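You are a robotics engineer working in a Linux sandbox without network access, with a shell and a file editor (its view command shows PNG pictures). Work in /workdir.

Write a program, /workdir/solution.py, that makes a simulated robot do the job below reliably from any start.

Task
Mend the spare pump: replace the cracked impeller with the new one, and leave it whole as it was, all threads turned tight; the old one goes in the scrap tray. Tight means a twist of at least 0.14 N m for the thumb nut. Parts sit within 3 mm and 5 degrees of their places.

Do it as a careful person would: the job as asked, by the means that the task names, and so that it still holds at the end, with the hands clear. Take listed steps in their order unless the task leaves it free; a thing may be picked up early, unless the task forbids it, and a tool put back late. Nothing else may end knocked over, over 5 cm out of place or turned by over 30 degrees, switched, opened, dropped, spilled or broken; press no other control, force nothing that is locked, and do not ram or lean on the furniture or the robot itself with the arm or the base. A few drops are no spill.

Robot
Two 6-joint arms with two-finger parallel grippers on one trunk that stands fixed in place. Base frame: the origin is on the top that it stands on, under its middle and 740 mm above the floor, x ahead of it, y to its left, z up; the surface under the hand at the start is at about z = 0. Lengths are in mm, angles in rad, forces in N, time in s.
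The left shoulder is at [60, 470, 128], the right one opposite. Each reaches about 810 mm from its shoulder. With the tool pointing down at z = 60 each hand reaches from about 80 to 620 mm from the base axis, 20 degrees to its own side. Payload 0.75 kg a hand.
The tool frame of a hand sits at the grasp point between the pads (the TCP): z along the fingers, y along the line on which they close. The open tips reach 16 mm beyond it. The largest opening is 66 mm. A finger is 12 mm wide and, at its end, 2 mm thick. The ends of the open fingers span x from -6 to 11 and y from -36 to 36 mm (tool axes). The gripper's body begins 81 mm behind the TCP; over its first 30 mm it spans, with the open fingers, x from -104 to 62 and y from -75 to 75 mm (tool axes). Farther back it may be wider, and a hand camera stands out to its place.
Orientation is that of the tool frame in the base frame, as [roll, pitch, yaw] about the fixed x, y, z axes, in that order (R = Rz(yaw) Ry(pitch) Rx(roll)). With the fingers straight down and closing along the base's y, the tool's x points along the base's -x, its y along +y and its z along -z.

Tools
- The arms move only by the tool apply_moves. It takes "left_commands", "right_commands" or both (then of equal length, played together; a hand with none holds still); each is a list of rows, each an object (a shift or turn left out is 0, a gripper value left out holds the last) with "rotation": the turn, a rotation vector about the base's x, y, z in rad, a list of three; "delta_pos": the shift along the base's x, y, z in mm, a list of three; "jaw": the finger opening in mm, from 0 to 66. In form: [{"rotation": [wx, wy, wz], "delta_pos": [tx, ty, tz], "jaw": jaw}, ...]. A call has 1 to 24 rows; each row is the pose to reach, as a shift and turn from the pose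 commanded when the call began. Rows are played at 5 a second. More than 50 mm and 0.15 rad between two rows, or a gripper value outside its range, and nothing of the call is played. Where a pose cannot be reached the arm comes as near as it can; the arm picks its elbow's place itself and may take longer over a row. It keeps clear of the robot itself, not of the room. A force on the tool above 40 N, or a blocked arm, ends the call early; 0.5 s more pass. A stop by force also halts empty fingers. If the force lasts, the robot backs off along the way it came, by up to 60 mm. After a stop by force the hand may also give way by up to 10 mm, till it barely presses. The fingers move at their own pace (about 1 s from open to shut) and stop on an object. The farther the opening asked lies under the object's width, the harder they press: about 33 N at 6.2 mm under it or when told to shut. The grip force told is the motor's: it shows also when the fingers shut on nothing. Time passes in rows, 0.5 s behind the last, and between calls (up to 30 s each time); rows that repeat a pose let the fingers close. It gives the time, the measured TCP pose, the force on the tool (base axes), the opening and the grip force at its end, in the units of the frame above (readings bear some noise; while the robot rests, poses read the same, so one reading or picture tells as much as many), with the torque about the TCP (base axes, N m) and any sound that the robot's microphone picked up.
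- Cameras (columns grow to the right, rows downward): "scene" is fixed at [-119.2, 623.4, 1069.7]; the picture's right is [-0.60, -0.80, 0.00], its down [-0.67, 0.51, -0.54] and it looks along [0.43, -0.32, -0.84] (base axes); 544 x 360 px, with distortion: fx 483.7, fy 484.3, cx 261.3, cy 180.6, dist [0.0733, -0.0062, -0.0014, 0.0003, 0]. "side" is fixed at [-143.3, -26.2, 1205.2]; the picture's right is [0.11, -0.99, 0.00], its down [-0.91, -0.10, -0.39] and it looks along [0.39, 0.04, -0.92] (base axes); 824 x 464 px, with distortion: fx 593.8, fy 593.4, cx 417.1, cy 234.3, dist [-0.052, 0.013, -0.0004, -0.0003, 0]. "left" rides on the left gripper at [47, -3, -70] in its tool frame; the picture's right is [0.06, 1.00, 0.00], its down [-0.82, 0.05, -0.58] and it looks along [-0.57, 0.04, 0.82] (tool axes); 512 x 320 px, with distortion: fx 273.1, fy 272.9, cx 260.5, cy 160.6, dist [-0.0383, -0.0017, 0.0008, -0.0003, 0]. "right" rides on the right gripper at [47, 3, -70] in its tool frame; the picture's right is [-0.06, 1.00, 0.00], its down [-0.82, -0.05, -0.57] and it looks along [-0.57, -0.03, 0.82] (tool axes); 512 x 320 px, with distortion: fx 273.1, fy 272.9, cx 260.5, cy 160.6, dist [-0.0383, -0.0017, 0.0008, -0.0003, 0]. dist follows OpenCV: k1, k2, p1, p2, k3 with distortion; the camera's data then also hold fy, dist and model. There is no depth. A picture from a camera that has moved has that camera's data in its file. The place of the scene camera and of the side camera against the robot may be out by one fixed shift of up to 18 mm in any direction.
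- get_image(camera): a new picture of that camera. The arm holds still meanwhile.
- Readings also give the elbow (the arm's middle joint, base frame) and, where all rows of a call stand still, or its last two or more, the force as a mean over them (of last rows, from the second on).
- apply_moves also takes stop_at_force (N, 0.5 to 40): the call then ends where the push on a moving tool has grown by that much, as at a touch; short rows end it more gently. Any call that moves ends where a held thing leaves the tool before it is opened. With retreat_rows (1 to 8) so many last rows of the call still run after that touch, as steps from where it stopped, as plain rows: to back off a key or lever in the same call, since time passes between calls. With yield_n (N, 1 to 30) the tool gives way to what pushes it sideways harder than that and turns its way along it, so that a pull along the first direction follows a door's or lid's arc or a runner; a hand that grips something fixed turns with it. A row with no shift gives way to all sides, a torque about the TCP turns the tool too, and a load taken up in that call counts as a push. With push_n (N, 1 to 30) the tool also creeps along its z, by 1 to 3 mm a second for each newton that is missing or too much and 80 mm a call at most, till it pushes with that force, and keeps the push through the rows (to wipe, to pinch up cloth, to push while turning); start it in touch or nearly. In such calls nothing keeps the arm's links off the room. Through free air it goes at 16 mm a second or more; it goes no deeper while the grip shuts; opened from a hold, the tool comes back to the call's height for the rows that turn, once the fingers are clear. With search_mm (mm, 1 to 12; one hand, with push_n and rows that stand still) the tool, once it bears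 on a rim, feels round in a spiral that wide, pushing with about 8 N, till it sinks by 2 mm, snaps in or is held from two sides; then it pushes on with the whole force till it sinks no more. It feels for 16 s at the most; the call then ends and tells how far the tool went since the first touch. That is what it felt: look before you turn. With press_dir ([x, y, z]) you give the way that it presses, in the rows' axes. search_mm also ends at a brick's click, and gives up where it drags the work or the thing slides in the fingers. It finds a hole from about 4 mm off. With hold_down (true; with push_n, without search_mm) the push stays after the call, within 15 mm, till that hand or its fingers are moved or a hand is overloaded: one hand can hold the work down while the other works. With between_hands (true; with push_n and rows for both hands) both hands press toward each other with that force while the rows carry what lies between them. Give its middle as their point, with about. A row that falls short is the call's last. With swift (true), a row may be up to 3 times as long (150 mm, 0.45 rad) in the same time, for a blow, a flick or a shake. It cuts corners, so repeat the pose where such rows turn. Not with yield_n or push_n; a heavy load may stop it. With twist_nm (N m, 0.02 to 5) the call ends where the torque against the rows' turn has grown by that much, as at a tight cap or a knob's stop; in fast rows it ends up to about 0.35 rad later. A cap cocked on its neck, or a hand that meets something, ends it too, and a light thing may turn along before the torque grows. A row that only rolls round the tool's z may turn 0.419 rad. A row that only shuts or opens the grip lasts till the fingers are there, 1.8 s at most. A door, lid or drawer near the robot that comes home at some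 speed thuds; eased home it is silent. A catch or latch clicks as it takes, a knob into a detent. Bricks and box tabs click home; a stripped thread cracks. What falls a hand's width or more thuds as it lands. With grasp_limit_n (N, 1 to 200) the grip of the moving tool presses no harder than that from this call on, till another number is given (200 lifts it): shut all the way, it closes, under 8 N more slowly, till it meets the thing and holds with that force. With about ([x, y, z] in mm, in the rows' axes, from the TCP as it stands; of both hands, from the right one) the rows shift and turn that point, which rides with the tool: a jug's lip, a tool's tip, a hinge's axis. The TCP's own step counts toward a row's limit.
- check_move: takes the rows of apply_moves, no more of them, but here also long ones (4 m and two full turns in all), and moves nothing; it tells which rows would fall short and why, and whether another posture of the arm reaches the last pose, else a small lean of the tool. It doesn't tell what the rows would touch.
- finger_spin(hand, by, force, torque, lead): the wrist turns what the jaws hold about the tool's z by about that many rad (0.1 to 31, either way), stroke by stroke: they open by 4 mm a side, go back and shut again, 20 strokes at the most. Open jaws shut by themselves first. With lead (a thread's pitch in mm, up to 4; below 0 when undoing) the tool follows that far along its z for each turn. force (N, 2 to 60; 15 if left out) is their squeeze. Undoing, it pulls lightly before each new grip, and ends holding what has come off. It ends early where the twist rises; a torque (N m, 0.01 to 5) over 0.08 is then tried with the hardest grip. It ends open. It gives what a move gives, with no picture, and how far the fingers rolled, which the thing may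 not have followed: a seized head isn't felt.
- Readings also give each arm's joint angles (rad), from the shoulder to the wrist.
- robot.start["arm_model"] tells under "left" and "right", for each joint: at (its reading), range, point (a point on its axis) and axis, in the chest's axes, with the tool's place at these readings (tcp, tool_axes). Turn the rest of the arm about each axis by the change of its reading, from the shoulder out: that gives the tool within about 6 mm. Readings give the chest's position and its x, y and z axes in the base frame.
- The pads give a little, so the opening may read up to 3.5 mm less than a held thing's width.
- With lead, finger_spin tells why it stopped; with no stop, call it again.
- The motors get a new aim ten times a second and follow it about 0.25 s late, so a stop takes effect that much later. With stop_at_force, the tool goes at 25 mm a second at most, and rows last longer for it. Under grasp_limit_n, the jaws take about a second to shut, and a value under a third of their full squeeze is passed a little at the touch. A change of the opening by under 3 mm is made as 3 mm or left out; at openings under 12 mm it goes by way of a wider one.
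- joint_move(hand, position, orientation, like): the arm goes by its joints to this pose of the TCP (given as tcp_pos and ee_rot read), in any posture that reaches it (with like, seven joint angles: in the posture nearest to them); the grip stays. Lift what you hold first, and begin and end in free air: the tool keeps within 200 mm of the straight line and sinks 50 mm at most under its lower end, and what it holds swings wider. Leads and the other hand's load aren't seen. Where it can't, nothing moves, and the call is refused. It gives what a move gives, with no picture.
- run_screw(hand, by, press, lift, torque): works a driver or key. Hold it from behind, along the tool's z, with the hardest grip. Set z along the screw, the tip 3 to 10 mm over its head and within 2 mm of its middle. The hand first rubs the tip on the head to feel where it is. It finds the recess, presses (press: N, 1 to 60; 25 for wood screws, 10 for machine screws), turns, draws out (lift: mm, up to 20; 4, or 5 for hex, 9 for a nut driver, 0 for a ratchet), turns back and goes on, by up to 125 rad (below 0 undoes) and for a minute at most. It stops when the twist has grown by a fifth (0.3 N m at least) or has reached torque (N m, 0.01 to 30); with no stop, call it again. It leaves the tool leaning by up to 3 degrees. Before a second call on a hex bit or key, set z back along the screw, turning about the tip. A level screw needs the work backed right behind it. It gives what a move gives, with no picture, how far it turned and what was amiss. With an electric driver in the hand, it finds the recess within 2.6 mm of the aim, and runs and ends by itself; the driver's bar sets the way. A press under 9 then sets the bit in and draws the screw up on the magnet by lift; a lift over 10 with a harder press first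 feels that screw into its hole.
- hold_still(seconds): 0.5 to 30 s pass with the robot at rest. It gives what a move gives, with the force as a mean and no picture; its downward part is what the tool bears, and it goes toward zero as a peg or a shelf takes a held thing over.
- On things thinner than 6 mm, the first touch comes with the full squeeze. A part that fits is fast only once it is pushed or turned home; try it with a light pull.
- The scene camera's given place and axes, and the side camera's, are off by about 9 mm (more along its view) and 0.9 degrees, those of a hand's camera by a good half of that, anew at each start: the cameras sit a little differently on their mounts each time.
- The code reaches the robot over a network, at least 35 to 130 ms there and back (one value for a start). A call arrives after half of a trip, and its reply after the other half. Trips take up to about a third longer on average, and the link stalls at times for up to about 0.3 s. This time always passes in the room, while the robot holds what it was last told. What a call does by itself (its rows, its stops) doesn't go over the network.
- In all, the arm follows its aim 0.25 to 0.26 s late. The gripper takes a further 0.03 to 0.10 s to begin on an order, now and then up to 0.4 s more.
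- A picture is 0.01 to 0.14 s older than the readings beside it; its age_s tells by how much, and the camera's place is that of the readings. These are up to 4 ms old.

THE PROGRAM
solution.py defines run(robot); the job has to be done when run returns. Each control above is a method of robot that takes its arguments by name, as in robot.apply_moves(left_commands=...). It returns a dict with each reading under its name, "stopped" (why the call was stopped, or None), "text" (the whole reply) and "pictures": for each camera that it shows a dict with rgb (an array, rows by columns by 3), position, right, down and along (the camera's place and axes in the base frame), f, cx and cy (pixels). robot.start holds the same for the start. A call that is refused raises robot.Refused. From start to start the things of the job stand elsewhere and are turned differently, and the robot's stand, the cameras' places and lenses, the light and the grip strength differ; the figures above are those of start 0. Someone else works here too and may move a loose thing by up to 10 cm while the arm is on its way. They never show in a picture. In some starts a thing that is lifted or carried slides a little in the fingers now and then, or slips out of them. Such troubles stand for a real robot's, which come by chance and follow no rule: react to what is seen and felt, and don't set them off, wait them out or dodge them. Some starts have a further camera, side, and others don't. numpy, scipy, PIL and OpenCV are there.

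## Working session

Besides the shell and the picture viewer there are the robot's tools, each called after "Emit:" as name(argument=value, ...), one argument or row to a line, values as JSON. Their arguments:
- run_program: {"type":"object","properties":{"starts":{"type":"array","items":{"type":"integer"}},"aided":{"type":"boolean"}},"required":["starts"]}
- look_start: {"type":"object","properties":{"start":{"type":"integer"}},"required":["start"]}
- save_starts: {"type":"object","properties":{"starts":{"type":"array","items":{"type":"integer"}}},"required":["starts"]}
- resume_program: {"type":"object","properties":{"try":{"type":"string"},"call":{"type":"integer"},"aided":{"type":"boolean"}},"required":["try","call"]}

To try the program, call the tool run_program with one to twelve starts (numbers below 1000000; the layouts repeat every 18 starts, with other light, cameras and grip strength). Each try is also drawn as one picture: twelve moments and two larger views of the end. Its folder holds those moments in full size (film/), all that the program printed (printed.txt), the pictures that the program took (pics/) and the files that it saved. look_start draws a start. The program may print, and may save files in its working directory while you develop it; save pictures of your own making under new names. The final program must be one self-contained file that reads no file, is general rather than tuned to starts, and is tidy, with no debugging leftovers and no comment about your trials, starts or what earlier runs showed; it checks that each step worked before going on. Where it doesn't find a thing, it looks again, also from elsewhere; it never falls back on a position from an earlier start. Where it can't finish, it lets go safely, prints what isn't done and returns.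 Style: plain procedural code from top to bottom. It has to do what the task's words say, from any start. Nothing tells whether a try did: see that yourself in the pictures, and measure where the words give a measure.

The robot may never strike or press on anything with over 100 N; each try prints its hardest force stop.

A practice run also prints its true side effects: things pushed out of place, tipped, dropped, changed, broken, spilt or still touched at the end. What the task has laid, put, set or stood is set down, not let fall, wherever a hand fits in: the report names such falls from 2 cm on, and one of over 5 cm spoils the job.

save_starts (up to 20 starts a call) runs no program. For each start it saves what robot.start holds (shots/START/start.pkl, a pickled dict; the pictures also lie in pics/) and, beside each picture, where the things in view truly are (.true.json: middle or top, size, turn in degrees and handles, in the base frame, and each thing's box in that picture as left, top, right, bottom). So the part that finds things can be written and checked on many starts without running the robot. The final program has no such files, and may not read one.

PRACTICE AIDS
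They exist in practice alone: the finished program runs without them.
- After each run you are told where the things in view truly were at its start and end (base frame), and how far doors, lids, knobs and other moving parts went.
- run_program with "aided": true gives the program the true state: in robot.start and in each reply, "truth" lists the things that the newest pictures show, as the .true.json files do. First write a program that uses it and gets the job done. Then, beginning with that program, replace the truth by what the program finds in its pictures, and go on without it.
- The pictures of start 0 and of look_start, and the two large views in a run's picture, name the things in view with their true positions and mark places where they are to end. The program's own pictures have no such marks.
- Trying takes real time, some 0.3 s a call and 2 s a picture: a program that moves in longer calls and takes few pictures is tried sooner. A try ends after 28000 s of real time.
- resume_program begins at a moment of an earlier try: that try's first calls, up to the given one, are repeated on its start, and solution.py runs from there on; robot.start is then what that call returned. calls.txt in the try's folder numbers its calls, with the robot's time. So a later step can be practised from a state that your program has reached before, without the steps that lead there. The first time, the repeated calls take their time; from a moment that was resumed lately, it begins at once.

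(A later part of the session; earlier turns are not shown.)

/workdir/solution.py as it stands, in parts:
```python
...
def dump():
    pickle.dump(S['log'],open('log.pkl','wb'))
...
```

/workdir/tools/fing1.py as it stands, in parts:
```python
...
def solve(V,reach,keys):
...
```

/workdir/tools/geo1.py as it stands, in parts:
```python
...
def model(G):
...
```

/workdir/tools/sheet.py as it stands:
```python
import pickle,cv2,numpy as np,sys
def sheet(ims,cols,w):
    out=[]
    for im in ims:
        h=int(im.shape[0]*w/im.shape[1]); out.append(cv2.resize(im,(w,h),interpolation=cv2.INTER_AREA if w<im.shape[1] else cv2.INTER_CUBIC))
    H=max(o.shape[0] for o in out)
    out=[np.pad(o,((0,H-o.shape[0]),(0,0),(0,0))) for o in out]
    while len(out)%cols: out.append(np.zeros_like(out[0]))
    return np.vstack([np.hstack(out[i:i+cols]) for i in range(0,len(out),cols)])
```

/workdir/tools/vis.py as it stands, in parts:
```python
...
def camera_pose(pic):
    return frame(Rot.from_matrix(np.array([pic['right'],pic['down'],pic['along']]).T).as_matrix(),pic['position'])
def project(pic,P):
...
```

```bash
cd /workdir; mkdir -p src; cat > src/10_head.py <<'E'
"""Replace the pump's impeller with the left hand, guided by its camera.

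Lengths are in mm and angles in rad. Poses are 4x4 matrices in the base frame.
The frame of each part has its origin on the part's axis, at its underside.
"""
from types import SimpleNamespace

import cv2
import numpy as np
from numpy.linalg import inv, norm
from scipy.optimize import least_squares
from scipy.spatial.transform import Rotation

# The pump, in its own frame: origin on the table under the shaft, outlet toward -x.
DECK = 83.0
STUD_ANGLES = np.radians([0.0, 115.0, -115.0])
STUD_CIRCLE = 48.0
STUD_TOP = 135.0
NUT_SEAT = 124.5

# The hand.
DOWN = np.diag([-1.0, 1.0, -1.0])
TIP = 16.0
JOINTS = [0, 1, 3, 4, 5, 6]
DEAD_BAND = np.array([3.0, 8.5, 7.5, 3.5, 4.5, 3.0]) / 1000
TRAVEL = 250.0

S = SimpleNamespace()


class Failed(Exception):
    """A step did not work and cannot be put right."""


# ---------------------------------------------------------------- geometry

def frame(rotation=np.eye(3), origin=(0, 0, 0)):
    pose = np.eye(4)
    pose[:3, :3] = rotation
    pose[:3, 3] = origin
    return pose


def shift(x=0.0, y=0.0, z=0.0):
    return frame(origin=(x, y, z))


def turn(vector):
    return Rotation.from_rotvec(vector).as_matrix()


def spin(angle):
    return frame(turn([0, 0, angle]))


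def rotvec(matrix):
    return Rotation.from_matrix(matrix[:3, :3]).as_rotvec()


def nudge(six):
    return frame(turn(six[:3]), six[3:])


def apply(pose, points):
    return np.asarray(points, float) @ pose[:3, :3].T + pose[:3, 3]


def heading(pose):
    return np.arctan2(pose[1, 0], pose[0, 0])


def wrap(angle, period=2 * np.pi):
    return (angle + period / 2) % period - period / 2


def hand_down(position, yaw):
    """The tool pointing straight down, its camera looking toward the direction yaw."""
    return frame(turn([0, 0, yaw]) @ DOWN, position)


def hand_yaw(pose):
    return np.arctan2(-pose[0, 1], pose[1, 1])

E
cat > src/20_vision.py <<'E'

# ---------------------------------------------------------------- pictures

def project(view, points):
    """Pixels of points that are given in the camera's frame."""
    depth = np.maximum(points[..., 2], 1.0)
    x, y = points[..., 0] / depth, points[..., 1] / depth
    k1, k2, p1, p2 = view.dist[:4]
    r2 = np.minimum(x * x + y * y, 2.0)
    k = 1 + k1 * r2 + k2 * r2 * r2
    u = x * k + 2 * p1 * x * y + p2 * (r2 + 2 * x * x)
    v = y * k + p1 * (r2 + 2 * y * y) + 2 * p2 * x * y
    return np.stack([u, v], -1) * view.focal + view.centre


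def pixels(view, points):
    return project(view, apply(inv(view.pose), points))


def sample(image, uv, outside=None):
    """Values of an image at an array of pixels of any shape."""
    flat = uv.reshape(-1, 2).astype(np.float32)
    grid = np.resize(flat, (len(flat) // 1024 + 1, 1024, 2))
    border = cv2.BORDER_REPLICATE if outside is None else cv2.BORDER_CONSTANT
    values = cv2.remap(image, grid, None, cv2.INTER_LINEAR, borderMode=border, borderValue=outside or 0)
    return values.reshape((-1,) + image.shape[2:])[:len(flat)].reshape(uv.shape[:-1] + image.shape[2:])


def make_view(picture):
    """A picture as brightness, red against blue and green against both, with its camera."""
    log = np.log(cv2.GaussianBlur(picture["rgb"].astype(np.float32), (0, 0), 0.6) + 25)
    red, green, blue = cv2.split(log)
    axes = np.array([picture["right"], picture["down"], picture["along"]]).T
    return SimpleNamespace(
        colour=cv2.merge([(red + green + blue) / 3, red - blue, green - (red + blue) / 2]),
        pose=frame(turn(rotvec(axes)), picture["position"]),
        focal=np.array([picture["f"], picture.get("fy", picture["f"])]),
        centre=np.array([picture["cx"], picture["cy"]]),
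        dist=np.array(picture.get("dist", np.zeros(5)), float),
        blind=np.pad(np.zeros(np.array(red.shape) - 6, np.float32), 3, constant_values=1))


# ---------------------------------------------------------------- fitting shapes to pictures
# A shape is a list of items (kind, pose, sizes...). "drum" and "block" are solids that hide
# what lies behind them; the other kinds are edges that should show in a picture.

def placed(shape, pose):
    return [(item[0], pose @ item[1]) + item[2:] for item in shape]


def solids(shape):
    return [item for item in shape if item[0] in ("drum", "block")]


def hidden(points, eye, shape):
    """Which of the points the solids of a shape hide from the eye."""
    out = np.zeros(len(points), bool)
    for kind, pose, *size in solids(shape):
        local = inv(pose)
        start = apply(local, eye)
        ray = apply(local, points) - start
        length = norm(ray, axis=1)
        ray = ray / length[:, None] + 1e-9
        if kind == "drum":
            radius, bottom, top = size
            a = ray[:, 0] ** 2 + ray[:, 1] ** 2
            b = ray[:, :2] @ start[:2]
            root = np.sqrt(np.maximum(b * b - a * (start[:2] @ start[:2] - (radius - 0.15) ** 2), 0))
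            ends = (np.array([[bottom + 0.1], [top - 0.1]]) - start[2]) / ray[:, 2]
            enter = np.maximum((-b - root) / a, ends.min(0))
            leave = np.minimum((-b + root) / a, ends.max(0))
        else:
            ends = (np.array([np.add(size[0], 0.1), np.add(size[1], -0.1)])[:, None] - start) / ray
            enter, leave = ends.min(0).max(1), ends.max(0).min(1)
        out |= (leave > np.maximum(enter, 0)) & (enter < length - 0.6)
    return out


def outline(shape, eye):
    """Points along the edges of a shape as seen from the eye, and the edges' directions there."""
    points, directions = [np.zeros((0, 3))], [np.zeros((0, 3))]
    for kind, pose, *size in shape:
        if kind in ("drum", "block"):
            continue
        x, y, _ = apply(inv(pose), eye)
        steps = (np.arange(size[-1]) + 0.5) / size[-1]
        if kind == "line":
            start, end = np.array(size[:2], float)
            along = start + steps[:, None] * (end - start)
            way = np.tile((end - start) / norm(end - start), (len(steps), 1))
        elif kind == "sides":
            radius, bottom, top = size[:3]
            if np.hypot(x, y) < 1.3 * radius:
                continue
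            angle = np.repeat(np.arctan2(y, x) + np.array([1, -1]) * np.arccos(radius / np.hypot(x, y)), len(steps))
            along = np.c_[radius * np.cos(angle), radius * np.sin(angle), np.tile(bottom + steps * (top - bottom), 2)]
            way = np.tile([0.0, 0.0, 1.0], (len(angle), 1))
        else:
            radius, height = size[:2]
            angle = 2 * np.pi * steps
            near = x * np.cos(angle) + y * np.sin(angle) > radius
            angle = angle[{"ring": near | ~near, "near": near, "far": ~near}[kind]]
            along = np.c_[radius * np.cos(angle), radius * np.sin(angle), np.full(len(angle), height)]
            way = np.c_[-np.sin(angle), np.cos(angle), np.zeros(len(angle))]
        points.append(apply(pose, along))
        directions.append(way @ pose[:3, :3].T)
    return np.vstack(points), np.vstack(directions)


def edges_in_view(view, shape, pose, others=()):
    """The edge points of a shape that the camera can see, their pixels and their normals."""
    to_camera = inv(view.pose) @ pose
    eye = inv(to_camera)[:3, 3]
    points, directions = outline(shape, eye)
    uv = project(view, apply(to_camera, points))
    along = project(view, apply(to_camera, points + 0.1 * directions)) - uv
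    normal = along[:, ::-1] * [1, -1] / (norm(along, axis=1)[:, None] + 1e-9)
    seen = sample(view.blind, uv, 1) < 0.1
    seen[seen] = ~hidden(points[seen], eye, list(shape) + placed(others, inv(pose)))
    return points[seen], uv[seen], normal[seen]


def edge_offsets(view, uv, normal, reach):
    """For each point, how far along its normal the picture has steps in colour (inf: none)."""
    steps = np.arange(-reach - 1.5, reach + 1.51, 0.5)
    line = uv[:, None] + normal[:, None] * steps[:, None]
    aside = (normal[:, ::-1] * [1, -1])[:, None]
    profile = np.mean([sample(view.colour, line + k * aside) for k in (-1, 0, 1)], 0)
    slope = norm(profile[:, 4:] - profile[:, :-4], axis=2) / 2
    before, here, after = slope[:, :-2], slope[:, 1:-1], slope[:, 2:]
    peak = (here >= before) & (here > after) & (here > 0.03) & (here > 0.3 * slope.max(1)[:, None])
    offset = steps[3:-3] + 0.25 * (before - after) / np.minimum(before - 2 * here + after, -1e-9)
    return np.where(peak, offset, np.inf)


def slide_onto_edges(view, shape, pose, reach, others=()):
    """The pose shifted across the view to where the shape's outline meets the most contrast."""
    points, uv, normal = edges_in_view(view, shape, pose, others)
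    if len(points) < 10:
        return pose
    keep = slice(None, None, len(points) // 200 + 1)
    grid = np.linspace(-reach, reach, 2 * int(reach / 1.5) + 1)
    moves = np.stack(np.meshgrid(grid, grid), -1).reshape(-1, 2)
    at, across = uv[keep, None] + moves, 1.5 * normal[keep, None]
    smooth = cv2.GaussianBlur(view.colour, (0, 0), 1.0)
    contrast = norm(sample(smooth, at + across) - sample(smooth, at - across), axis=2)
    best = moves[(np.minimum(contrast, 0.3) * (1 - sample(view.blind, at, 1))).mean(0).argmax()]
    depth = np.median(apply(inv(view.pose) @ pose, points)[:, 2])
    return shift(*view.pose[:3, :2] @ (best * depth / view.focal)) @ pose


def fit_shape(view, shape, pose, slack, others=(), reaches=(6, 4, 3, 2), prior=None):
    """Fit a shape's pose to the picture's edges, held to the prior by the six slacks.

    Returns the pose and the share of the shape's visible edges that the picture shows.
    """
    prior = pose if prior is None else prior
    stiffness = 1 / np.square(slack)
    to_camera = inv(view.pose)
    for reach in reaches:
        points, uv, normal = edges_in_view(view, shape, pose, others)
        if len(points) < 12:
            return pose, 0.0
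        offsets = edge_offsets(view, uv, normal, reach)
        for _ in range(4):
            now = project(view, apply(to_camera @ pose, points))
            gaps = offsets - ((now - uv) * normal).sum(1)[:, None]
            gap = np.clip(gaps[np.arange(len(gaps)), np.abs(gaps).argmin(1)], -99, 99)
            weight = (np.abs(gap) < reach) / (1 + (3 * gap / reach) ** 2)
            slope = np.stack([((project(view, apply(to_camera @ pose @ nudge(e), points)) - now) * normal).sum(1)
                              for e in np.eye(6) * 1e-4], 1) / 1e-4
            off = inv(prior) @ pose
            pull = stiffness * np.r_[rotvec(off), off[:3, 3]]
            pose = pose @ nudge(np.linalg.solve(slope.T @ (slope * weight[:, None]) + np.diag(stiffness),
                                                slope.T @ (weight * gap) - pull))
    return pose, float(np.mean(np.abs(gap) < 1.0))

E
cat > src/30_shapes.py <<'E'

# ---------------------------------------------------------------- the shapes of the things

def stud_pose(index, height=0.0):
    return spin(STUD_ANGLES[index]) @ shift(STUD_CIRCLE, 0, height)


def stand_shape():
    here = frame()
    shape = [("drum", here, 57.6, 75, DECK), ("block", here, (-50, -30, 17), (30, 30, 72)),
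             ("far", here, 57.6, DECK, 100), ("near", here, 57.6, 74.8, 100)]
    for quarter in range(4):
        side = spin(quarter * np.pi / 2)
        shape += [("line", side, (74.7, -73, 17), (74.7, 73, 17), 24),
                  ("ring", side @ shift(62.1, 62.1), 4.2, 17.2, 12)]
    return shape


def housing_shape():
    here = frame()
    outlet = frame(turn([0, -np.pi / 2, 0]), (0, 0, 17))
    shape = [("drum", here, 35.1, 0, 39.5), ("drum", here, 12.1, 39, 68), ("drum", outlet, 11, 0, 63),
             ("ring", here, 35.1, 39.1, 60), ("near", here, 35.1, 0, 60), ("sides", here, 35.1, 3, 37, 8),
             ("ring", here, 9.2, 68, 24), ("sides", outlet, 10.7, 38, 54, 6)]
    for index in range(3):
        boss = stud_pose(index)
        shape += [("drum", boss, 7.85, 0, 41.5), ("block", boss, (-16, -3, 0), (-4, 3, 40)),
                  ("sides", boss, 7.85, 3, 38, 8), ("near", boss, 7.85, 0, 16)]
    return shape


def nut_shape():
    here = frame()
    return [("drum", here, 10.3, 5.7, 15), ("drum", here, 6.7, 0, 6),
            ("far", here, 10.3, 14.8, 32), ("near", here, 10.3, 5.7, 32), ("sides", here, 10.3, 6.5, 14, 3),
            ("ring", here, 2.55, 15.2, 16)]


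STAND, HOUSING, NUT = stand_shape(), housing_shape(), nut_shape()
SHAPES = {"housing": HOUSING, "nut 1": NUT, "nut 2": NUT, "nut 3": NUT}
SEATS = {"housing": shift(z=DECK), **{f"nut {i + 1}": stud_pose(i, NUT_SEAT) for i in range(3)}}


def pump_shape():
    """The stand with the parts that are on it now."""
    return STAND + [item for name in S.fitted for item in placed(SHAPES[name], SEATS[name])]


def finger_corners(opening, side):
    """Corners of a finger's outline from the hand camera: outer edge, tip and far edge."""
    corners = np.array([(15.1, 15.4, -15), (9.1, 1.6, TIP), (9.1, 0, TIP), (-0.8, -0.1, TIP), (-12, 3, -15)])
    return (corners + [0, opening / 2, 0]) * [1, side, 1]

E
cat > src/40_arm.py <<'E'

# ---------------------------------------------------------------- the arm

def arm(joints):
    """The tool's pose at these joint angles, and its Jacobian (turn first, then shift)."""
    pose, axes, points = shift(*S.chest), [], []
    for angle, index in zip(joints, JOINTS):
        axis = np.array(S.model["axis"][index]) / norm(S.model["axis"][index])
        point = np.array(S.model["point"][index])
        axes.append(pose[:3, :3] @ axis)
        points.append(apply(pose, point))
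        rotation = turn(axis * (angle - S.model["at"][index]))
        pose = pose @ frame(rotation, point - rotation @ point)
    pose = pose @ frame(turn(rotvec(np.array(S.model["tool_axes"]).T)), S.model["tcp"])
    return pose, np.vstack([np.transpose(axes), np.cross(axes, pose[:3, 3] - np.array(points)).T])


def difference(goal, pose):
    return np.r_[rotvec(goal[:3, :3] @ pose[:3, :3].T), goal[:3, 3] - pose[:3, 3]]


def true_pose(joints):
    """Where the tool really is at these joint readings."""
    return S.correction @ arm(joints + S.offsets)[0]


def hand():
    return true_pose(S.joints)


def joints_for(goal, near=None):
    """The joint readings that put the tool at the goal, or None where it is out of reach."""
    goal = inv(S.correction) @ goal
    if near is None:
        out = goal[:2, 3] - S.shoulder
        waist = -np.arctan2(out[1], out[0])
        near = np.array([waist, 0.1, 1.7, 0, 1.35, wrap(waist + hand_yaw(goal))])
    joints = near + S.offsets
    for _ in range(25):
        pose, jacobian = arm(joints)
        error = difference(goal, pose)
        if norm(error * [200, 200, 200, 1, 1, 1]) < 0.01:
            joints = joints - S.offsets
            joints[5] = wrap(joints[5])
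            return joints if np.all(joints > S.limits[:, 0]) and np.all(joints < S.limits[:, 1]) else None
        step = np.linalg.solve(jacobian, error)
        joints = joints + step * min(1, 0.4 / np.abs(step).max())
    return None


def read(reply):
    """Take in the readings of a reply."""
    S.reply = reply
    S.joints = np.array(reply["left_joint angles"])[JOINTS]
    S.opening = reply["left_opening"]
    return reply


def play(path, jaw=None, **options):
    """Move through a list of joint readings, leading each joint by its friction."""
    for first in range(0, len(path), 20):
        if first == 0:
            last = S.joints
        origin = arm(last + S.lead)[0]
        rows = []
        for joints in path[first:first + 20]:
            S.lead = np.clip(S.lead + 4 * (joints - last), -DEAD_BAND, DEAD_BAND)
            step = difference(arm(joints + S.lead)[0], origin)
            rows.append({"rotation": step[:3].tolist(), "delta_pos": step[3:].tolist()})
            last = joints
        if jaw is not None:
            rows[0]["jaw"] = jaw
        if read(S.robot.apply_moves(left_commands=rows, **options))["stopped"]:
            break
    return S.reply["stopped"]


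def move(goal, step=30.0, jaw=None, **options):
    """Move the tool in a straight line. Returns why it was stopped, or None."""
    start, end = hand(), joints_for(goal)
    if end is None:
        raise Failed("a pose is out of the arm's reach")
    count = int(max(norm(goal[:3, 3] - start[:3, 3]) / step, np.abs(end - S.joints).max() / 0.09)) + 1
    path = []
    for part in np.arange(1, count + 1) / count:
        joints = S.joints + part * (end - S.joints)
        pose = true_pose(joints)
        pose[:3, 3] = start[:3, 3] + part * (goal[:3, 3] - start[:3, 3])
        on_line = joints_for(pose, joints)
        path.append(joints if on_line is None else on_line)
    return play(path, jaw, **options)


def settle(goal, within=0.6, step=30.0, jaw=None):
    """Move to a pose in free air and correct until the readings show the tool there."""
    for _ in range(5):
        if move(goal, step, jaw):
            raise Failed("the arm met something on its way")
        error = difference(goal, hand())
        if norm(error[3:]) < within and norm(error[:3]) < 0.012 * within:
            break


def set_jaw(opening, **options):
    read(S.robot.apply_moves(left_commands=[{"jaw": opening}] * 3, **options))
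    return S.opening


def look():
    """A picture from the hand camera, with its calibrated pose and the fingers blanked out."""
    view = make_view(S.robot.get_image(camera="left")["pictures"]["left"])
    view.joints, view.opening = S.joints, S.opening
    return aim_view(view) if S.mount is not None else view


def aim_view(view):
    view.pose = true_pose(view.joints) @ S.mount
    fingers = np.zeros(view.blind.shape, np.uint8)
    for side in (-1, 1):
        corners = project(view, apply(inv(S.mount), finger_corners(view.opening, side)))
        outer = corners[1] + 20 * (corners[0] - corners[1])
        inner = corners[3] + 20 * (corners[4] - corners[3])
        cv2.fillPoly(fingers, [np.round([outer, *corners[1:4], inner]).astype(np.int32)], 1)
    view.fingers = fingers
    view.blind = np.maximum(view.blind, cv2.dilate(fingers, np.ones((7, 7), np.uint8)))
    return view

E
cat > src/50_calib.py <<'E'

# ---------------------------------------------------------------- calibration

def calibrate_mount(views, stated):
    """Where the camera sits on the hand, from the outline of the fingers in its pictures."""
    def finger_edges(view, mount):
        points, normals = [], []
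        for side in (-1, 1):
            corners = finger_corners(view.opening, side)
            for start, end, count in zip(corners, corners[1:], (24, 1, 8, 24)):
                points.append(start + (np.arange(count)[:, None] + 1) / (count + 1) * (end - start))
                way = np.diff(project(view, apply(inv(mount), [start, end])), axis=0)[0]
                normals.append(np.tile(side * np.array([-way[1], way[0]]) / norm(way), (count, 1)))
        return apply(inv(mount), np.vstack(points)), np.vstack(normals)

    across = np.arange(-12, 12.1, 1.0)
    moves = np.stack(np.meshgrid(across, across, 2 * across), -1).reshape(-1, 3)
    score = 0
    for view in views:
        points, normals = finger_edges(view, stated)
        uv = project(view, points - moves[:, None])
        bright = cv2.GaussianBlur(view.colour[..., 0], (0, 0), 1.5)
        score = score + np.clip(sample(bright, uv + 2 * normals) - sample(bright, uv - 2 * normals), -0.5, 0.5).mean(1)
    six = np.r_[0, 0, 0, moves[score.argmax()]]
    for reach in (6, 3, 2):
        seen = []
        for view in views:
            points, normals = finger_edges(view, stated @ nudge(six))
            steps = np.arange(-reach - 1, reach + 1.01, 0.25)
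            line = project(view, points)[:, None] + normals[:, None] * steps[:, None]
            profile = np.exp(sample(view.colour[..., 0], line))
            rise = profile[:, 8:] - profile[:, :-8]
            edge = line[np.arange(len(line)), rise.argmax(1) + 4]
            seen.append((view, edge, normals, (rise.max(1) > 15) & (sample(view.blind, edge, 1) < 0.1)))

        def gaps(six):
            mount = stated @ nudge(six)
            return np.concatenate([six[:3] / 0.01] + [
                ((project(view, finger_edges(view, mount)[0]) - edge) * normals).sum(1)[good]
                for view, edge, normals, good in seen])

        fit = least_squares(gaps, six, loss="cauchy", f_scale=reach / 4, x_scale=[0.01] * 3 + [1] * 3)
        six = fit.x
    if np.mean(np.abs(fit.fun) < 1) < 0.7:
        raise Failed("the hand camera does not show the fingers clearly")
    return stated @ nudge(six)


def calibrate_arm():
    """Fit the joints' offsets and the pump's place to all sightings of the pump so far."""
    def gaps(values):
        pump = shift(*values[6:8]) @ spin(values[8])
        out = [values[:6] / [0.02, 0.02, 0.02, 0.06, 0.06, 0.06]]
        for joints, camera in S.sightings:
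            error = difference(pump @ camera @ shift(z=100), arm(joints + values[:6])[0] @ S.mount @ shift(z=100))
            out.append(error / ([0.004] * 3 + [0.8] * 3))
        return np.concatenate(out)

    fit = least_squares(gaps, np.r_[S.offsets, S.pump[:2, 3], heading(S.pump)], loss="soft_l1",
                        x_scale=[0.01] * 6 + [1, 1, 0.01])
    S.offsets, S.pump, S.correction = fit.x[:6], shift(*fit.x[6:8]) @ spin(fit.x[8]), frame()
    return fit.fun[6:].reshape(-1, 6)


def fit_pump(view, pose, turn_slack, shift_slack, reach, others=()):
    """Fit the pump to a picture; the slacks are taken about a point at the housing's top."""
    pivot = shift(z=120)
    shape = placed(pump_shape(), inv(pivot))
    start = slide_onto_edges(view, shape, pose @ pivot, reach, others)
    reaches = (10, 8, 6, 4, 3, 2) if reach > 15 else (5, 3, 2)
    found, share = fit_shape(view, shape, start, [turn_slack] * 3 + [shift_slack] * 3, others, reaches, pose @ pivot)
    return found @ inv(pivot), share


def pump_candidates(view):
    """Places where a picture has a white top over a dark disc amid wood, the best first."""
    bright, warm = view.colour[..., 0], view.colour[..., 1]
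    wood_bright, wood_warm = np.median(view.colour[(warm > 0.45) & (warm < 1.0)], 0)[:2]
    plain = np.clip((wood_warm - warm) / 0.3, 0, 1)
    light = np.clip((bright - wood_bright + 0.75) / 0.3, 0, 1)
    maps = [plain * light, plain * (1 - light), 1 - plain]
    grid = np.stack(np.meshgrid(np.arange(0, 600, 6.0), np.arange(-400, 700, 6.0), [0.0]), -1).reshape(-1, 3)
    angle = np.arange(24) * np.pi / 12
    circle = np.c_[np.cos(angle), np.sin(angle), np.zeros(24)]
    rings = [25 * circle + [0, 0, 122], 53 * circle + [0, 0, 80], 95 * circle + [0, 0, 10]]
    score = 1
    for image, ring, most in zip(maps, rings, (0.9, 0.5, 0.6)):
        values = sample((image * (1 - view.blind)).astype(np.float32), pixels(view, grid[:, None] + ring), 0.001)
        score = score * np.minimum(values.mean(1) / most, 1 + 0.1 * values.mean(1))
    places = []
    while len(places) < 3 and score.max() > 0.3:
        places.append(grid[score.argmax()])
        score[norm(grid - places[-1], axis=1) < 60] = 0
    return places


def recognise_pump(view):
    """The pump's pose in a picture whose camera pose is known only roughly, or None."""
    best, best_share = None, 0.62
    for place in pump_candidates(view):
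        sight = place + [0, 0, 110] - view.pose[:3, 3]
        trials = [shift(*(place + sight / norm(sight) * along)) @ spin(yaw)
                  for along in (0, -18, 18) for yaw in np.arange(0, 2 * np.pi, np.pi / 12)]
        rough = [fit_shape(view, placed(pump_shape(), shift(z=-110)), pose @ shift(z=110), [0.1] * 3 + [20] * 3,
                           reaches=(10, 6, 3)) for pose in trials]
        for pose, _ in sorted(rough, key=lambda trial: -trial[1])[:4]:
            pose, share = fit_pump(view, pose @ shift(z=-110), 0.1, 20, 16)
            if share > best_share and pose[2, 2] > 0.97 and abs(apply(pose, [0, 0, 110])[2] - 110) < 45:
                best, best_share = pose, share
        if best is not None:
            break
    return best


def viewpoint(target, yaw, height):
    """A pose of the hand from which the target shows just ahead of the fingertips."""
    back = 0.36 * (height + 70 - target[2]) - 47
    return hand_down([target[0] - back * np.cos(yaw), target[1] - back * np.sin(yaw), height], yaw)


def outward(point):
    """The direction from the shoulder to a point: the hand's yaw with the wrist in mid range."""
    return np.arctan2(point[1] - S.shoulder[1], point[0] - S.shoulder[0])


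def find_pump(start):
    """Find the pump with the fixed cameras, then with the hand's, and calibrate on it."""
    stated = inv(hand()) @ make_view(start["pictures"]["left"]).pose
    fixed = [make_view(start["pictures"][name]) for name in ("side", "scene") if name in start["pictures"]]
    places = [place for view in fixed for place in pump_candidates(view)[:1]]
    places += [np.array([x, y, 0.0]) for x in (200, 330) for y in (130, 280, -20)]
    high = max(hand()[2, 3], 310)
    for place in places:
        goal = viewpoint(place + [0, 0, 100], outward(place) + 0.6, high)
        if joints_for(goal) is None or norm(goal[:2, 3]) < 150:
            continue
        settle(goal, 5)
        if S.mount is None:
            set_jaw(30)
            narrow = look()
            set_jaw(66)
            S.mount = calibrate_mount([make_finger_view(start), narrow, look()], stated)
        view = look()
        pose = recognise_pump(view)
        if pose is not None:
            break
    else:
        raise Failed("the pump was not found")
    S.pump = shift(*apply(pose, [0, 0, 110])[:2]) @ spin(heading(pose))
    S.sightings = [(view.joints, inv(pose) @ view.pose)]
    calibrate_arm()
    views = [view]
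    for turn_by, height in ((1.5, 290), (2.6, 240), (0.0, 210), (-1.2, 290), (-2.5, 240)):
        centre = apply(S.pump, [0, 0, 100])
        settle(viewpoint(centre, outward(centre) + turn_by, height), 5)
        views.append(look())
        pose, share = fit_pump(views[-1], S.pump, 0.03, 8, 24)
        if share > 0.62:
            S.sightings.append((S.joints, inv(pose) @ views[-1].pose))
            calibrate_arm()
    if len(S.sightings) < 4:
        raise Failed("the pump does not show clearly enough to calibrate on")
    return [aim_view(view) for view in views]


def make_finger_view(start):
    view = make_view(start["pictures"]["left"])
    view.opening = start["left_opening"]
    return view


def sight_pump(others=()):
    """Look at the pump and correct the hand's pose by it. Returns the picture."""
    view = look()
    for reach in (6, 20):
        pose, share = fit_pump(view, S.pump, 0.004, 2.0, reach, others)
        if share > 0.55:
            S.correction = S.pump @ inv(pose) @ S.correction
            return aim_view(view)
    raise Failed("the pump does not show where it was")


def begin(robot):
    """Set up the state, and take the right hand out of the way."""
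    start = robot.start
    S.robot, S.model, S.chest = robot, start["arm_model"]["left"], start["chest position"]
    S.shoulder = np.array(S.model["point"][0][:2])
    S.limits = np.array(S.model["range"])[JOINTS] + [0.1, -0.1]
    S.offsets, S.lead, S.correction, S.mount = np.zeros(6), np.zeros(6), frame(), None
    S.fitted = list(SEATS)
    read(start)
    away = np.array([260, -470, 325]) - start["right_tcp_pos"]
    if away[1] < -50:
        read(robot.apply_moves(right_commands=[{"delta_pos": (away * k / 16).tolist()} for k in range(1, 17)]))

E
cat > src/dev.py <<'E'

# ================================================================ DEV
import pickle, time as _time, os, traceback
np.set_printoptions(precision=2, suppress=True, linewidth=200)
DEV=SimpleNamespace(n=0,calls=0,log=[],truth={},verbose=True)
class Spy:
    def __init__(s,robot): s._r=robot; s.start=robot.start; s.Refused=robot.Refused
    def __getattr__(s,name):
        f=getattr(s._r,name)
        def g(**kw):
            r=f(**kw); DEV.calls+=1
            if name=='get_image': DEV.pic=r['pictures'][kw['camera']]
            if r.get('truth') is not None: DEV.truth=r['truth']
            extra=[l for l in r['text'].split('\n') if not l.startswith(('time:','left_','right_','chest','taken','left joints allow'))]
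            if extra or r['stopped']: print('   #%d'%DEV.calls,name,'|',r['stopped'],'|',' / '.join(extra))
            return r
        return g
def truth(*names):
    for t in DEV.truth:
        if any(n in t['name'] for n in names): print('   TRUE',t['name'],t.get('centre'),'yaw',t['yaw'],'tilt',t.get('tilt'),t.get('foot_top_z'))
def status(tag=''):
    h=hand(); r=S.reply
    print('   #%d t%.0f'%(DEV.calls,r['time']),tag,'hand',apply(inv(S.pump),h[:3,3]),'lean',np.degrees(h[:2,2]),'yaw%.1f'%np.degrees(hand_yaw(h)),'F',r['left_force'],'Tz',r['left_ft_torque'][2],'jaw',r['left_opening'],r['left_grip_force'])
def state(): return {k:v for k,v in vars(S).items() if k not in('robot',)}
def checkpoint(name):
    pickle.dump((state(),DEV.calls),open('ck_%s.pkl'%name,'wb')); print('CHECKPOINT',name,'call',DEV.calls)
def restore(robot,path):
    st,DEV.calls=pickle.load(open(path,'rb')); vars(S).update(st); S.robot=Spy(robot)
    if 'left_opening' in robot.start: read(robot.start)
_look=look
def look():
    v=_look(); v.rgb=DEV.pic['rgb']; v.call=DEV.calls
    DEV.log.append(dict(call=DEV.calls,pic=DEV.pic,state=pickle.loads(pickle.dumps({k:x for k,x in state().items() if k not in('reply','sightings','model','free','views')})),fits=[],truth=DEV.truth))
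    return v
_fit_shape=fit_shape
def fit_shape(view,shape,pose,slack,others=(),reaches=(6,4,3,2),prior=None):
    p,q=_fit_shape(view,shape,pose,slack,others,reaches,prior)
    if DEV.log and getattr(view,'call',None)==DEV.log[-1]['call'] and reaches[-1]<=2:
        DEV.log[-1]['fits'].append((q,edges_in_view(view,shape,p,others)[1].astype(np.float32),inv(view.pose)@p))
    return p,q
_fit_pump=fit_pump
def fit_pump(view,pose,*a,**k):
    p,q=_fit_pump(view,pose,*a,**k); d=difference(p@shift(z=120),pose@shift(z=120))
    if DEV.verbose: print('   #%d pump fit %.2f'%(DEV.calls,q),np.degrees(d[:3]),d[3:])
    return p,q
def finish():
    pickle.dump(DEV.log,open('log.pkl','wb'))
def guarded(f):
    def run(robot):
        DEV.log=[]; DEV.calls=0
        try: f(robot)
        except Exception: traceback.print_exc(); print(traceback.format_exc())
        finish()
    return run
E
cat > build.sh <<'E'
#!/bin/bash
# usage: build.sh [experiment file]
cd /workdir
if [ -z "$1" ]; then cat src/[0-9]*.py > solution.py; else cat src/[0-9]*.py src/dev.py $1 > solution.py; fi
cat src/[0-9]*.py > tools/lib.py
python3 -m py_compile solution.py
E
chmod +x build.sh; ./build.sh
cat > tools/t_cand.py <<'E'
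import sys,pickle,json; sys.path.insert(0,'tools')
from lib import *
np.set_printoptions(precision=1, suppress=True, linewidth=200)
import glob
for i in sorted(int(p.split('/')[1]) for p in glob.glob('shots/*')):
    s=pickle.load(open(f'shots/{i}/start.pkl','rb'))
    t=[t for f in glob.glob(f'shots/{i}/pics/*.true.json') for t in json.load(open(f))['things'] if t['name']=='pump housing'][0]
    c=np.array(t['centre'][:2])+[5,0]
    print(i,[(n,[(p[:2]-c).tolist() for p in pump_candidates(make_view(s['pictures'][n]))]) for n in('side','scene') if n in s['pictures']])
E
OMP_NUM_THREADS=1 python3 tools/t_cand.py
```

```text
0 [('side', [[8.0, -6.0], [-148.0, 474.0], [194.0, 384.0]]), ('scene', [[8.0, 6.0], [-112.0, 174.0], [-22.0, 180.0]])]
1 [('side', [[330.0, -82.0], [-132.0, 374.0], [378.0, -142.0]]), ('scene', [[-24.0, 8.0], [216.0, 236.0], [-120.0, 242.0]])]
2 [('side', [[-14.0, -8.0], [10.0, 562.0], [-74.0, 586.0]]), ('scene', [[364.0, -140.0], [-14.0, -14.0], [52.0, 184.0]])]
3 [('side', [[248.0, 228.0], [-4.0, 6.0], [152.0, 264.0]]), ('scene', [[-232.0, -174.0], [-88.0, -324.0], [152.0, -540.0]])]
4 [('side', [[8.0, 2.0], [-124.0, 494.0], [248.0, 386.0]]), ('scene', [[14.0, 2.0], [-202.0, 248.0], [-244.0, -154.0]])]
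5 [('side', [[12.0, 8.0]]), ('scene', [[12.0, -4.0], [72.0, 272.0], [210.0, 236.0]])]
6 [('side', [[4.0, 10.0], [220.0, 466.0], [244.0, 346.0]]), ('scene', [[-2.0, 28.0], [-200.0, -74.0], [-68.0, 298.0]])]
7 [('side', [[-202.0, -304.0], [-4.0, 2.0], [-118.0, 518.0]]), ('scene', [[8.0, 26.0], [236.0, -394.0], [170.0, -400.0]])]
8 [('side', [[-2.0, -8.0], [-80.0, 346.0], [-176.0, -464.0]]), ('scene', [[16.0, 4.0], [-200.0, 292.0], [-200.0, -92.0]])]
9 [('side', [[4.0, 0.0], [88.0, 498.0], [274.0, -246.0]]), ('scene', [[136.0, -174.0], [256.0, 60.0], [-32.0, 0.0]])]
10 [('side', [[-4.0, -10.0], [86.0, 272.0], [200.0, 146.0]]), ('scene', [[2.0, 8.0], [-64.0, -436.0], [-70.0, -370.0]])]
11 [('side', [[2.0, -6.0], [-124.0, 234.0], [-214.0, -594.0]]), ('scene', [[308.0, -546.0], [-22.0, -354.0], [-88.0, -354.0]])]
12 [('side', [[12.0, 8.0], [12.0, 452.0], [-72.0, -388.0]]), ('scene', [[18.0, 14.0], [-150.0, 194.0], [-150.0, 254.0]])]
13 [('side', [[0.0, 8.0], [-120.0, -238.0], [-72.0, 548.0]]), ('scene', [[0.0, -10.0], [360.0, -100.0], [426.0, -106.0]])]
14 [('side', [[12.0, -6.0], [420.0, -216.0], [186.0, 402.0]]), ('scene', [[384.0, -210.0], [432.0, 36.0], [-84.0, 312.0]])]
15 [('side', [[-12.0, 2.0], [-150.0, -460.0], [66.0, 422.0]]), ('scene', [[-108.0, 218.0], [-12.0, 20.0], [-102.0, 278.0]])]
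16 [('side', [[168.0, -76.0], [192.0, 176.0], [-12.0, 26.0]]), ('scene', [[-6.0, -10.0], [114.0, 152.0], [360.0, -376.0]])]
17 [('side', [[6.0, -10.0], [-132.0, -508.0], [132.0, 134.0]]), ('scene', [[-12.0, 14.0], [108.0, 188.0], [84.0, 278.0]])]
```

```bash
cd /workdir; python3 - <<'E'
s=open('src/50_calib.py').read()
a=s.index('def pump_candidates'); b=s.index('def recognise_pump')
s=s[:a]+'''def rings(radii, heights, count=24):
    angle = np.arange(count) * 2 * np.pi / count
    return np.array([(r * np.cos(a), r * np.sin(a), z) for r in radii for z in heights for a in angle])


def pump_candidates(view):
    """Places where a picture has a white body on a dark disc amid wood, with scores, the best first."""
    bright, warm = view.colour[..., 0], view.colour[..., 1]
    wood_bright, wood_warm = np.median(view.colour[(warm > 0.45) & (warm < 1.0)], 0)[:2]
    plain = np.clip((wood_warm - warm - 0.05) / 0.25, 0, 1)
    light = np.clip((bright - wood_bright + 0.65) / 0.3, 0, 1)
    maps = [(plain * light).astype(np.float32), (plain * (1 - light)).astype(np.float32), (1 - plain).astype(np.float32)]
    surfaces = [np.vstack([rings((20, 30), (123,)), rings((36,), (95, 110))]),
                np.vstack([rings((44, 52), (84,)), rings((58,), (79,))]), rings((78, 95), (18,))]
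    scored = []
    for x in np.arange(0, 600, 80.0):
        for y in np.arange(-400, 700, 80.0):
            patch = np.stack(np.meshgrid(x + np.arange(0, 80, 4.0), y + np.arange(0, 80, 4.0), [0.0]), -1).reshape(-1, 3)
            score = 1
            for image, points in zip(maps, surfaces):
                points = points[~hidden(points, view.pose[:3, 3] - patch.mean(0), pump_shape())]
                uv = pixels(view, patch[:, None] + points)
                clear = 1 - sample(view.blind, uv, 1)
                score = score * (sample(image, uv) * clear).sum(1) / np.maximum(clear.sum(1), 0.7 * len(points) + 1)
            scored.append((score.max(), patch[score.argmax()]))
    best = []
    for score, place in sorted(scored, key=lambda entry: -entry[0]):
        if score > 0.2 and all(norm(place - other) > 60 for _, other in best):
            best.append((score, place))
    return best[:3]


'''+s[b:]
s=s.replace("for place in pump_candidates(view):\n        sight","for _, place in pump_candidates(view):\n        sight")
s=s.replace("places = [place for view in fixed for place in pump_candidates(view)[:1]]","guesses = [guess for view in fixed for guess in pump_candidates(view)]\n    places = [place for _, place in sorted(guesses, key=lambda guess: -guess[0])[:2]]")
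open('src/50_calib.py','w').write(s)
s=open('tools/t_cand.py').read()
s=s.replace("[(p[:2]-c).tolist() for p in","[(round(float(q),2),(p[:2]-c).tolist()) for q,p in").replace("import glob","import glob\nS.fitted=list(SEATS)")
open('tools/t_cand.py','w').write(s)
E
./build.sh; time OMP_NUM_THREADS=1 python3 tools/t_cand.py
```

```text
0 [('side', [(0.72, [6.0, -8.0]), (0.35, [-138.0, 468.0]), (0.26, [-74.0, 468.0])]), ('scene', [(0.72, [14.0, 0.0])])]
1 [('side', [(0.4, [-6.0, -10.0]), (0.22, [310.0, -46.0])]), ('scene', [(0.47, [-22.0, 6.0]), (0.2, [214.0, 246.0])])]
2 [('side', [(0.68, [-12.0, -8.0]), (0.32, [-8.0, 560.0])]), ('scene', [(0.51, [-16.0, -12.0]), (0.28, [392.0, -156.0])])]
3 [('side', [(0.54, [2.0, 8.0])]), ('scene', [(0.77, [-14.0, -28.0]), (0.5, [-238.0, -196.0]), (0.35, [-74.0, -372.0])])]
4 [('side', [(0.57, [10.0, 2.0]), (0.29, [-114.0, 494.0])]), ('scene', [(0.66, [18.0, -6.0])])]
5 [('side', [(0.58, [10.0, 10.0])]), ('scene', [(0.77, [18.0, -6.0])])]
6 [('side', [(0.57, [8.0, 8.0]), (0.22, [244.0, 484.0])]), ('scene', [(0.57, [0.0, 20.0])])]
7 [('side', [(0.6, [-6.0, 2.0]), (0.29, [-122.0, 514.0]), (0.23, [-206.0, -302.0])]), ('scene', [(0.69, [2.0, 18.0]), (0.21, [-250.0, -138.0])])]
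8 [('side', [(0.57, [0.0, -8.0]), (0.22, [-148.0, 532.0])]), ('scene', [(0.71, [16.0, 8.0])])]
9 [('side', [(0.63, [4.0, 2.0]), (0.24, [88.0, 522.0]), (0.21, [404.0, 134.0])]), ('scene', [(0.66, [-32.0, -6.0]), (0.22, [180.0, 134.0])])]
10 [('side', [(0.68, [-6.0, -10.0])]), ('scene', [(0.73, [2.0, 6.0]), (0.23, [-38.0, -506.0]), (0.22, [-250.0, -418.0])])]
11 [('side', [(0.68, [2.0, -4.0]), (0.24, [-122.0, 484.0]), (0.23, [206.0, 512.0])]), ('scene', [(0.61, [2.0, -16.0]), (0.42, [-2.0, -420.0]), (0.38, [62.0, -444.0])])]
12 [('side', [(0.65, [14.0, 6.0]), (0.21, [102.0, 414.0])]), ('scene', [(0.79, [14.0, 14.0]), (0.21, [-126.0, 214.0])])]
13 [('side', [(0.53, [2.0, 10.0]), (0.38, [-74.0, 562.0]), (0.24, [-122.0, -230.0])]), ('scene', [(0.74, [-2.0, -6.0]), (0.27, [422.0, -122.0])])]
14 [('side', [(0.55, [14.0, -6.0]), (0.27, [418.0, -198.0]), (0.26, [442.0, -2.0])]), ('scene', [(0.51, [14.0, 6.0]), (0.35, [414.0, 142.0]), (0.32, [438.0, 34.0])])]
15 [('side', [(0.61, [-6.0, 6.0])]), ('scene', [(0.56, [-18.0, 14.0]), (0.26, [-46.0, 486.0]), (0.24, [-106.0, 246.0])])]
16 [('side', [(0.42, [-10.0, 24.0]), (0.23, [86.0, 360.0])]), ('scene', [(0.74, [-10.0, -12.0])])]
17 [('side', [(0.62, [10.0, -10.0]), (0.22, [-118.0, -522.0])]), ('scene', [(0.68, [-14.0, 18.0])])]
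real	0m18.155s
user	0m18.100s
sys	0m0.052s
```

```bash
cd /workdir; cat > src/x1.py <<'E'
@guarded
def run(robot):
    begin(Spy(robot))
    t=_time.process_time()
    views=find_pump(robot.start)
    print('cpu',_time.process_time()-t,'offsets',np.degrees(S.offsets),'pump',S.pump[:3,3],np.degrees(heading(S.pump)),'mount',S.mount[:3,3]); print(calibrate_arm())
    checkpoint('cal')
    nut=apply(S.pump@stud_pose(0),[0,0,0]); yaw=outward(nut)+0.3
    for z in(200,170):
        settle(hand_down([nut[0],nut[1],z],yaw),jaw=36); status(); sight_pump(); status()
    for d in(-2.2,-1.1,1.1,2.2,0):
        settle(hand_down([nut[0],nut[1],170],yaw+d)); sight_pump(); status()
    settle(hand_down([nut[0],nut[1],170],yaw),jaw=32); sight_pump(); status()
    settle(hand_down([nut[0],nut[1],145],yaw),step=8); sight_pump(); status()
    settle(hand_down([nut[0],nut[1],145],yaw),step=8); sight_pump(); status()
    checkpoint('nut')
    for k in range(4):
        read(S.robot.finger_spin(hand='left',by=-12,force=20,torque=0.5,lead=-1.0)); status(); look(); truth('nut')
E
./build.sh src/x1.py
```

```text
(no output)
```

Emit:
run_program(
  starts=[0],
  aided=true,
)

```text
start 0: the program ran to its end; ended at 398 s after 87 calls; force stops 0; side effects: none; picture: runs/006_start0/film.png
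truly, at the start (base frame, mm): new impeller middle [397.0, 198.0, 11.0], turned -115.0 degrees; pump housing middle [245.0, 200.0, 117.0], turned -90.0 degrees; thumb nut middle [298.0, 200.0, 132.0], turned -90.0 degrees; thumb nut middle [230.0, 244.0, 132.0], turned -90.0 degrees; thumb nut middle [230.0, 156.0, 132.0], turned -90.0 degrees; scrap top [259.0, 66.0, 4.0], turned 178.0 degrees; leaflet middle [554.0, 503.0, 133.0], turned -94.0 degrees; scrap tray middle [259.0, 66.0, 14.0], turned 178.0 degrees
truly, at the end (base frame, mm): new impeller middle [397.0, 198.0, 11.0], turned -115.0 degrees; pump housing middle [245.0, 200.0, 117.0], turned -90.0 degrees; shaft cap middle [250.0, 200.0, 114.0], turned -90.0 degrees; thumb nut middle [298.0, 200.0, 137.0], turned 123.0 degrees; thumb nut middle [230.0, 244.0, 132.0], turned -90.0 degrees; thumb nut middle [230.0, 156.0, 132.0], turned -90.0 degrees; cracked impeller middle [250.0, 200.0, 96.0], turned -90.0 degrees; scrap top [259.0, 66.0, 4.0], turned 178.0 degrees; scrap tray middle [259.0, 66.0, 14.0], turned 178.0 degrees; leaflet middle [554.0, 503.0, 133.0], turned -94.0 degrees
68.95] lean [0.33 0.44] yaw29.5 F [2.3, -1.7, 0.3] Tz 0.0 jaw 36.1 0.1
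   #54 pump fit 0.90 [-0.01 -0.12 -0.06] [ 0.42 -0.07 -0.31]
   #54 t77  hand [ 47.03   0.33 170.35] lean [-0.33  0.28] yaw92.6 F [2.2, -2.8, -0.6] Tz 0.0 jaw 36.1 0.1
   #61 pump fit 0.92 [ 0.32  0.11 -0.02] [-0.57  1.05  0.53]
   #61 t87  hand [ 47.95  -1.16 169.55] lean [-0.2  -0.27] yaw-33.8 F [-1.1, 1.3, -2.0] Tz -0.02 jaw 36.1 0.0
   #67 pump fit 0.93 [0.06 0.06 0.06] [ 0.18 -0.38 -0.37]
   #67 t92  hand [ 46.28  -0.41 168.8 ] lean [-0.1   0.07] yaw-33.8 F [3.7, -2.8, -0.9] Tz 0.01 jaw 31.9 0.1
   #73 pump fit 0.85 [ 0.14  0.14 -0.06] [-0.42  0.06 -0.19]
   #73 t96  hand [ 47.26  -1.15 145.59] lean [ 0.4  -0.51] yaw-33.8 F [4.3, -3.9, 1.2] Tz 0.03 jaw 31.9 0.1
   #79 pump fit 0.86 [-0.01  0.    0.03] [ 0.31 -0.33  0.22]
   #79 t100  hand [ 47.3    1.5  143.97] lean [-0.21  0.26] yaw-33.5 F [1.6, -1.5, 1.1] Tz -0.01 jaw 31.9 0.1
CHECKPOINT nut call 79
   #80 finger_spin | None | fingers rolled: -12.008 / strokes: 6
   #80 t190  hand [ 55.28   5.63 149.26] lean [0.06 0.04] yaw-68.0 F [5.2, 0.8, -1.8] Tz 0.09 jaw 65.3 0.0
   TRUE thumb nut [298.0, 200.0, 133.0] yaw -141.0 tilt 0 [125.0, 141.0]
   TRUE thumb nut [230.0, 244.0, 132.0] yaw -90.0 tilt 0 [124.0, 140.0]
   TRUE thumb nut [230.0, 156.0, 132.0] yaw -90.0 tilt 0 [124.0, 140.0]
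   #82 finger_spin | None | fingers rolled: -12.008 / strokes: 5
   #82 t271  hand [ 54.33   0.94 149.28] lean [ 0.51 -0.6 ] yaw84.8 F [5.4, -2.4, -1.0] Tz 0.21 jaw 64.7 0.0
   TRUE thumb nut [298.0, 200.0, 135.0] yaw -171.0 tilt 0 [127.0, 143.0]
   TRUE thumb nut [230.0, 244.0, 132.0] yaw -90.0 tilt 0 [124.0, 140.0]
   TRUE thumb nut [230.0, 156.0, 132.0] yaw -90.0 tilt 0 [124.0, 140.0]
   #84 finger_spin | None | fingers rolled: -12.008 / strokes: 5
   #84 t332  hand [ 48.96   0.66 150.73] lean [-0.19  0.19] yaw48.6 F [1.3, 0.2, 0.5] Tz 0.04 jaw 31.7 0.1
   TRUE thumb nut [298.0, 200.0, 137.0] yaw 156.0 tilt 0 [129.0, 145.0]
   TRUE thumb nut [230.0, 244.0, 132.0] yaw -90.0 tilt 0 [124.0, 140.0]
   TRUE thumb nut [230.0, 156.0, 132.0] yaw -90.0 tilt 0 [124.0, 140.0]
   #86 finger_spin | None | fingers rolled: -12.008 / strokes: 5
   #86 t398  hand [ 48.4   -0.12 153.21] lean [-0.1   0.16] yaw17.2 F [-0.3, -1.3, -0.4] Tz -0.03 jaw 51.7 0.0
   TRUE thumb nut [298.0, 200.0, 137.0] yaw 123.0 tilt 0 [129.0, 145.0]
   TRUE thumb nut [230.0, 244.0, 132.0] yaw -90.0 tilt 0 [124.0, 140.0]
   TRUE thumb nut [230.0, 156.0, 132.0] yaw -90.0 tilt 0 [124.0, 140.0]
```

```bash
cd /workdir; head -32 runs/006_start0/printed.txt; cat > tools/show.py <<'E'
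"""show.py RUN out cols zoom crop(x0,y0,x1,y1|-) calls... : pictures with fit overlays"""
import sys,pickle; sys.path.insert(0,'/workdir/tools')
from sheet import *
run,out,cols,z,crop=sys.argv[1:6]; z=float(z)
L=pickle.load(open(f'/workdir/runs/{run}/log.pkl','rb')); ims=[]
for c in sys.argv[6:]:
    raw=c.endswith('r'); c=int(c.rstrip('r'))
    l=min(L,key=lambda l:abs(l['call']-c))
    im=cv2.resize(l['pic']['rgb'][:,:,::-1],None,fx=z,fy=z,interpolation=cv2.INTER_CUBIC)
    if not raw:
      for (q,uv,_),col in zip(l['fits'][::-1][:3],[(0,255,0),(255,0,255),(255,255,0)]):
        for u in uv: cv2.circle(im,tuple(int(v) for v in np.round(((u+0.5)*z-0.5)*16)),14,col,-1,cv2.LINE_AA,4)
    if crop!='-':
        x0,y0,x1,y1=[int(int(v)*z) for v in crop.split(',')]; im=im[y0:y1,x0:x1].copy()
    cv2.putText(im,'#%d '%l['call']+' '.join('%.2f'%f[0] for f in l['fits'][-4:]),(5,im.shape[0]-8),0,0.6,(0,255,255),2); ims.append(im)
cv2.imwrite(f'/workdir/view/{out}.png',sheet(ims,int(cols),ims[0].shape[1]))
E
python3 tools/show.py 006_start0 a 2 1.6 - 79 81 85 87
```

```text
   #6 pump fit 0.59 [ 0.49 -0.31  0.5 ] [-0.54 -0.75  0.06]
   #6 pump fit 0.59 [ 0.5  -0.5   0.64] [-0.7  -0.72 -0.42]
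   #6 pump fit 0.90 [ 2.53 -3.29  2.85] [-2.17 -1.65 -4.15]
   #6 pump fit 0.48 [ 1.61 -0.15 -3.41] [-0.53 -1.07  0.25]
   #8 pump fit 0.91 [-0.59 -0.25 -0.12] [-0.81 -2.59  0.12]
   #10 pump fit 0.91 [-0.34 -0.41  0.01] [ 1.45 -0.69 -0.53]
   #13 pump fit 0.95 [ 0.6  -0.21  0.04] [-0.22  1.28  0.09]
   #15 pump fit 0.93 [ 0.53 -0.6   0.24] [ 1.44  2.26 -0.89]
   #17 pump fit 0.92 [-0.19 -0.62  0.27] [2.39 0.02 0.6 ]
cpu 4.290408262 offsets [-0.01 -0.38  0.16  5.59 -0.75 -2.52] pump [242.47 189.41   0.  ] -1.7947292457652662 mount [ 42.97  -5.89 -50.85]
[[-0.85 -1.91  0.5   0.33 -0.24  0.15]
 [ 0.79 -1.63  0.72  0.37  0.03 -0.15]
 [ 1.65  0.1   0.24 -0.24  0.99  0.27]
 [-1.8  -0.3  -0.03  0.4  -0.06 -0.05]
 [-1.99  1.77 -0.62  0.04 -0.21  0.56]
 [ 0.44  2.35 -1.01 -1.55 -0.25 -0.81]]
CHECKPOINT cal call 17
   #23 t42  hand [ 49.09  -0.65 199.79] lean [ 0.16 -0.12] yaw-33.3 F [-0.1, 0.5, 1.8] Tz 0.0 jaw 36.1 0.1
   #24 pump fit 0.90 [0.3  0.11 0.04] [-0.41  0.92 -0.23]
   #24 t42  hand [ 49.36  -1.17 200.14] lean [ 0.27 -0.42] yaw-33.3 F [-0.1, 0.5, 1.8] Tz 0.0 jaw 36.1 0.1
   #29 t47  hand [ 47.86   0.9  170.08] lean [0.07 0.45] yaw-33.6 F [-0.9, 0.4, -2.4] Tz 0.01 jaw 36.1 0.1
   #30 pump fit 0.92 [0.08 0.05 0.08] [ 0.34 -1.06  0.1 ]
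   #30 t47  hand [ 47.45   1.94 170.02] lean [0.12 0.37] yaw-33.7 F [-0.9, 0.4, -2.4] Tz 0.01 jaw 36.1 0.1
   #37 pump fit 0.95 [-0.28 -0.4  -0.3 ] [ 0.81 -0.25  0.11]
   #37 t56  hand [ 47.07   1.89 168.49] lean [-0.49  0.62] yaw-159.3 F [2.5, -4.6, 0.5] Tz 0.0 jaw 36.1 0.1
   #41 pump fit 0.96 [0.19 0.03 0.14] [-0.67  0.25 -0.14]
   #41 t61  hand [ 48.77  -0.73 170.19] lean [-0.16 -0.27] yaw-96.7 F [3.1, -3.8, 0.4] Tz 0.05 jaw 36.1 0.1
   #48 pump fit 0.83 [-0.34  0.26  0.11] [-0.08 -0.97  0.27]
   #48 t71  hand [ 47.36  -0.44 168.95] lean [0.33 0.44] yaw29.5 F [2.3, -1.7, 0.3] Tz 0.0 jaw 36.1 0.1
   #54 pump fit 0.90 [-0.01 -0.12 -0.06] [ 0.42 -0.07 -0.31]
   #54 t77  hand [ 47.03   0.33 170.35] lean [-0.33  0.28] yaw92.6 F [2.2, -2.8, -0.6] Tz 0.0 jaw 36.1 0.1
   #61 pump fit 0.92 [ 0.32  0.11 -0.02] [-0.57  1.05  0.53]
```

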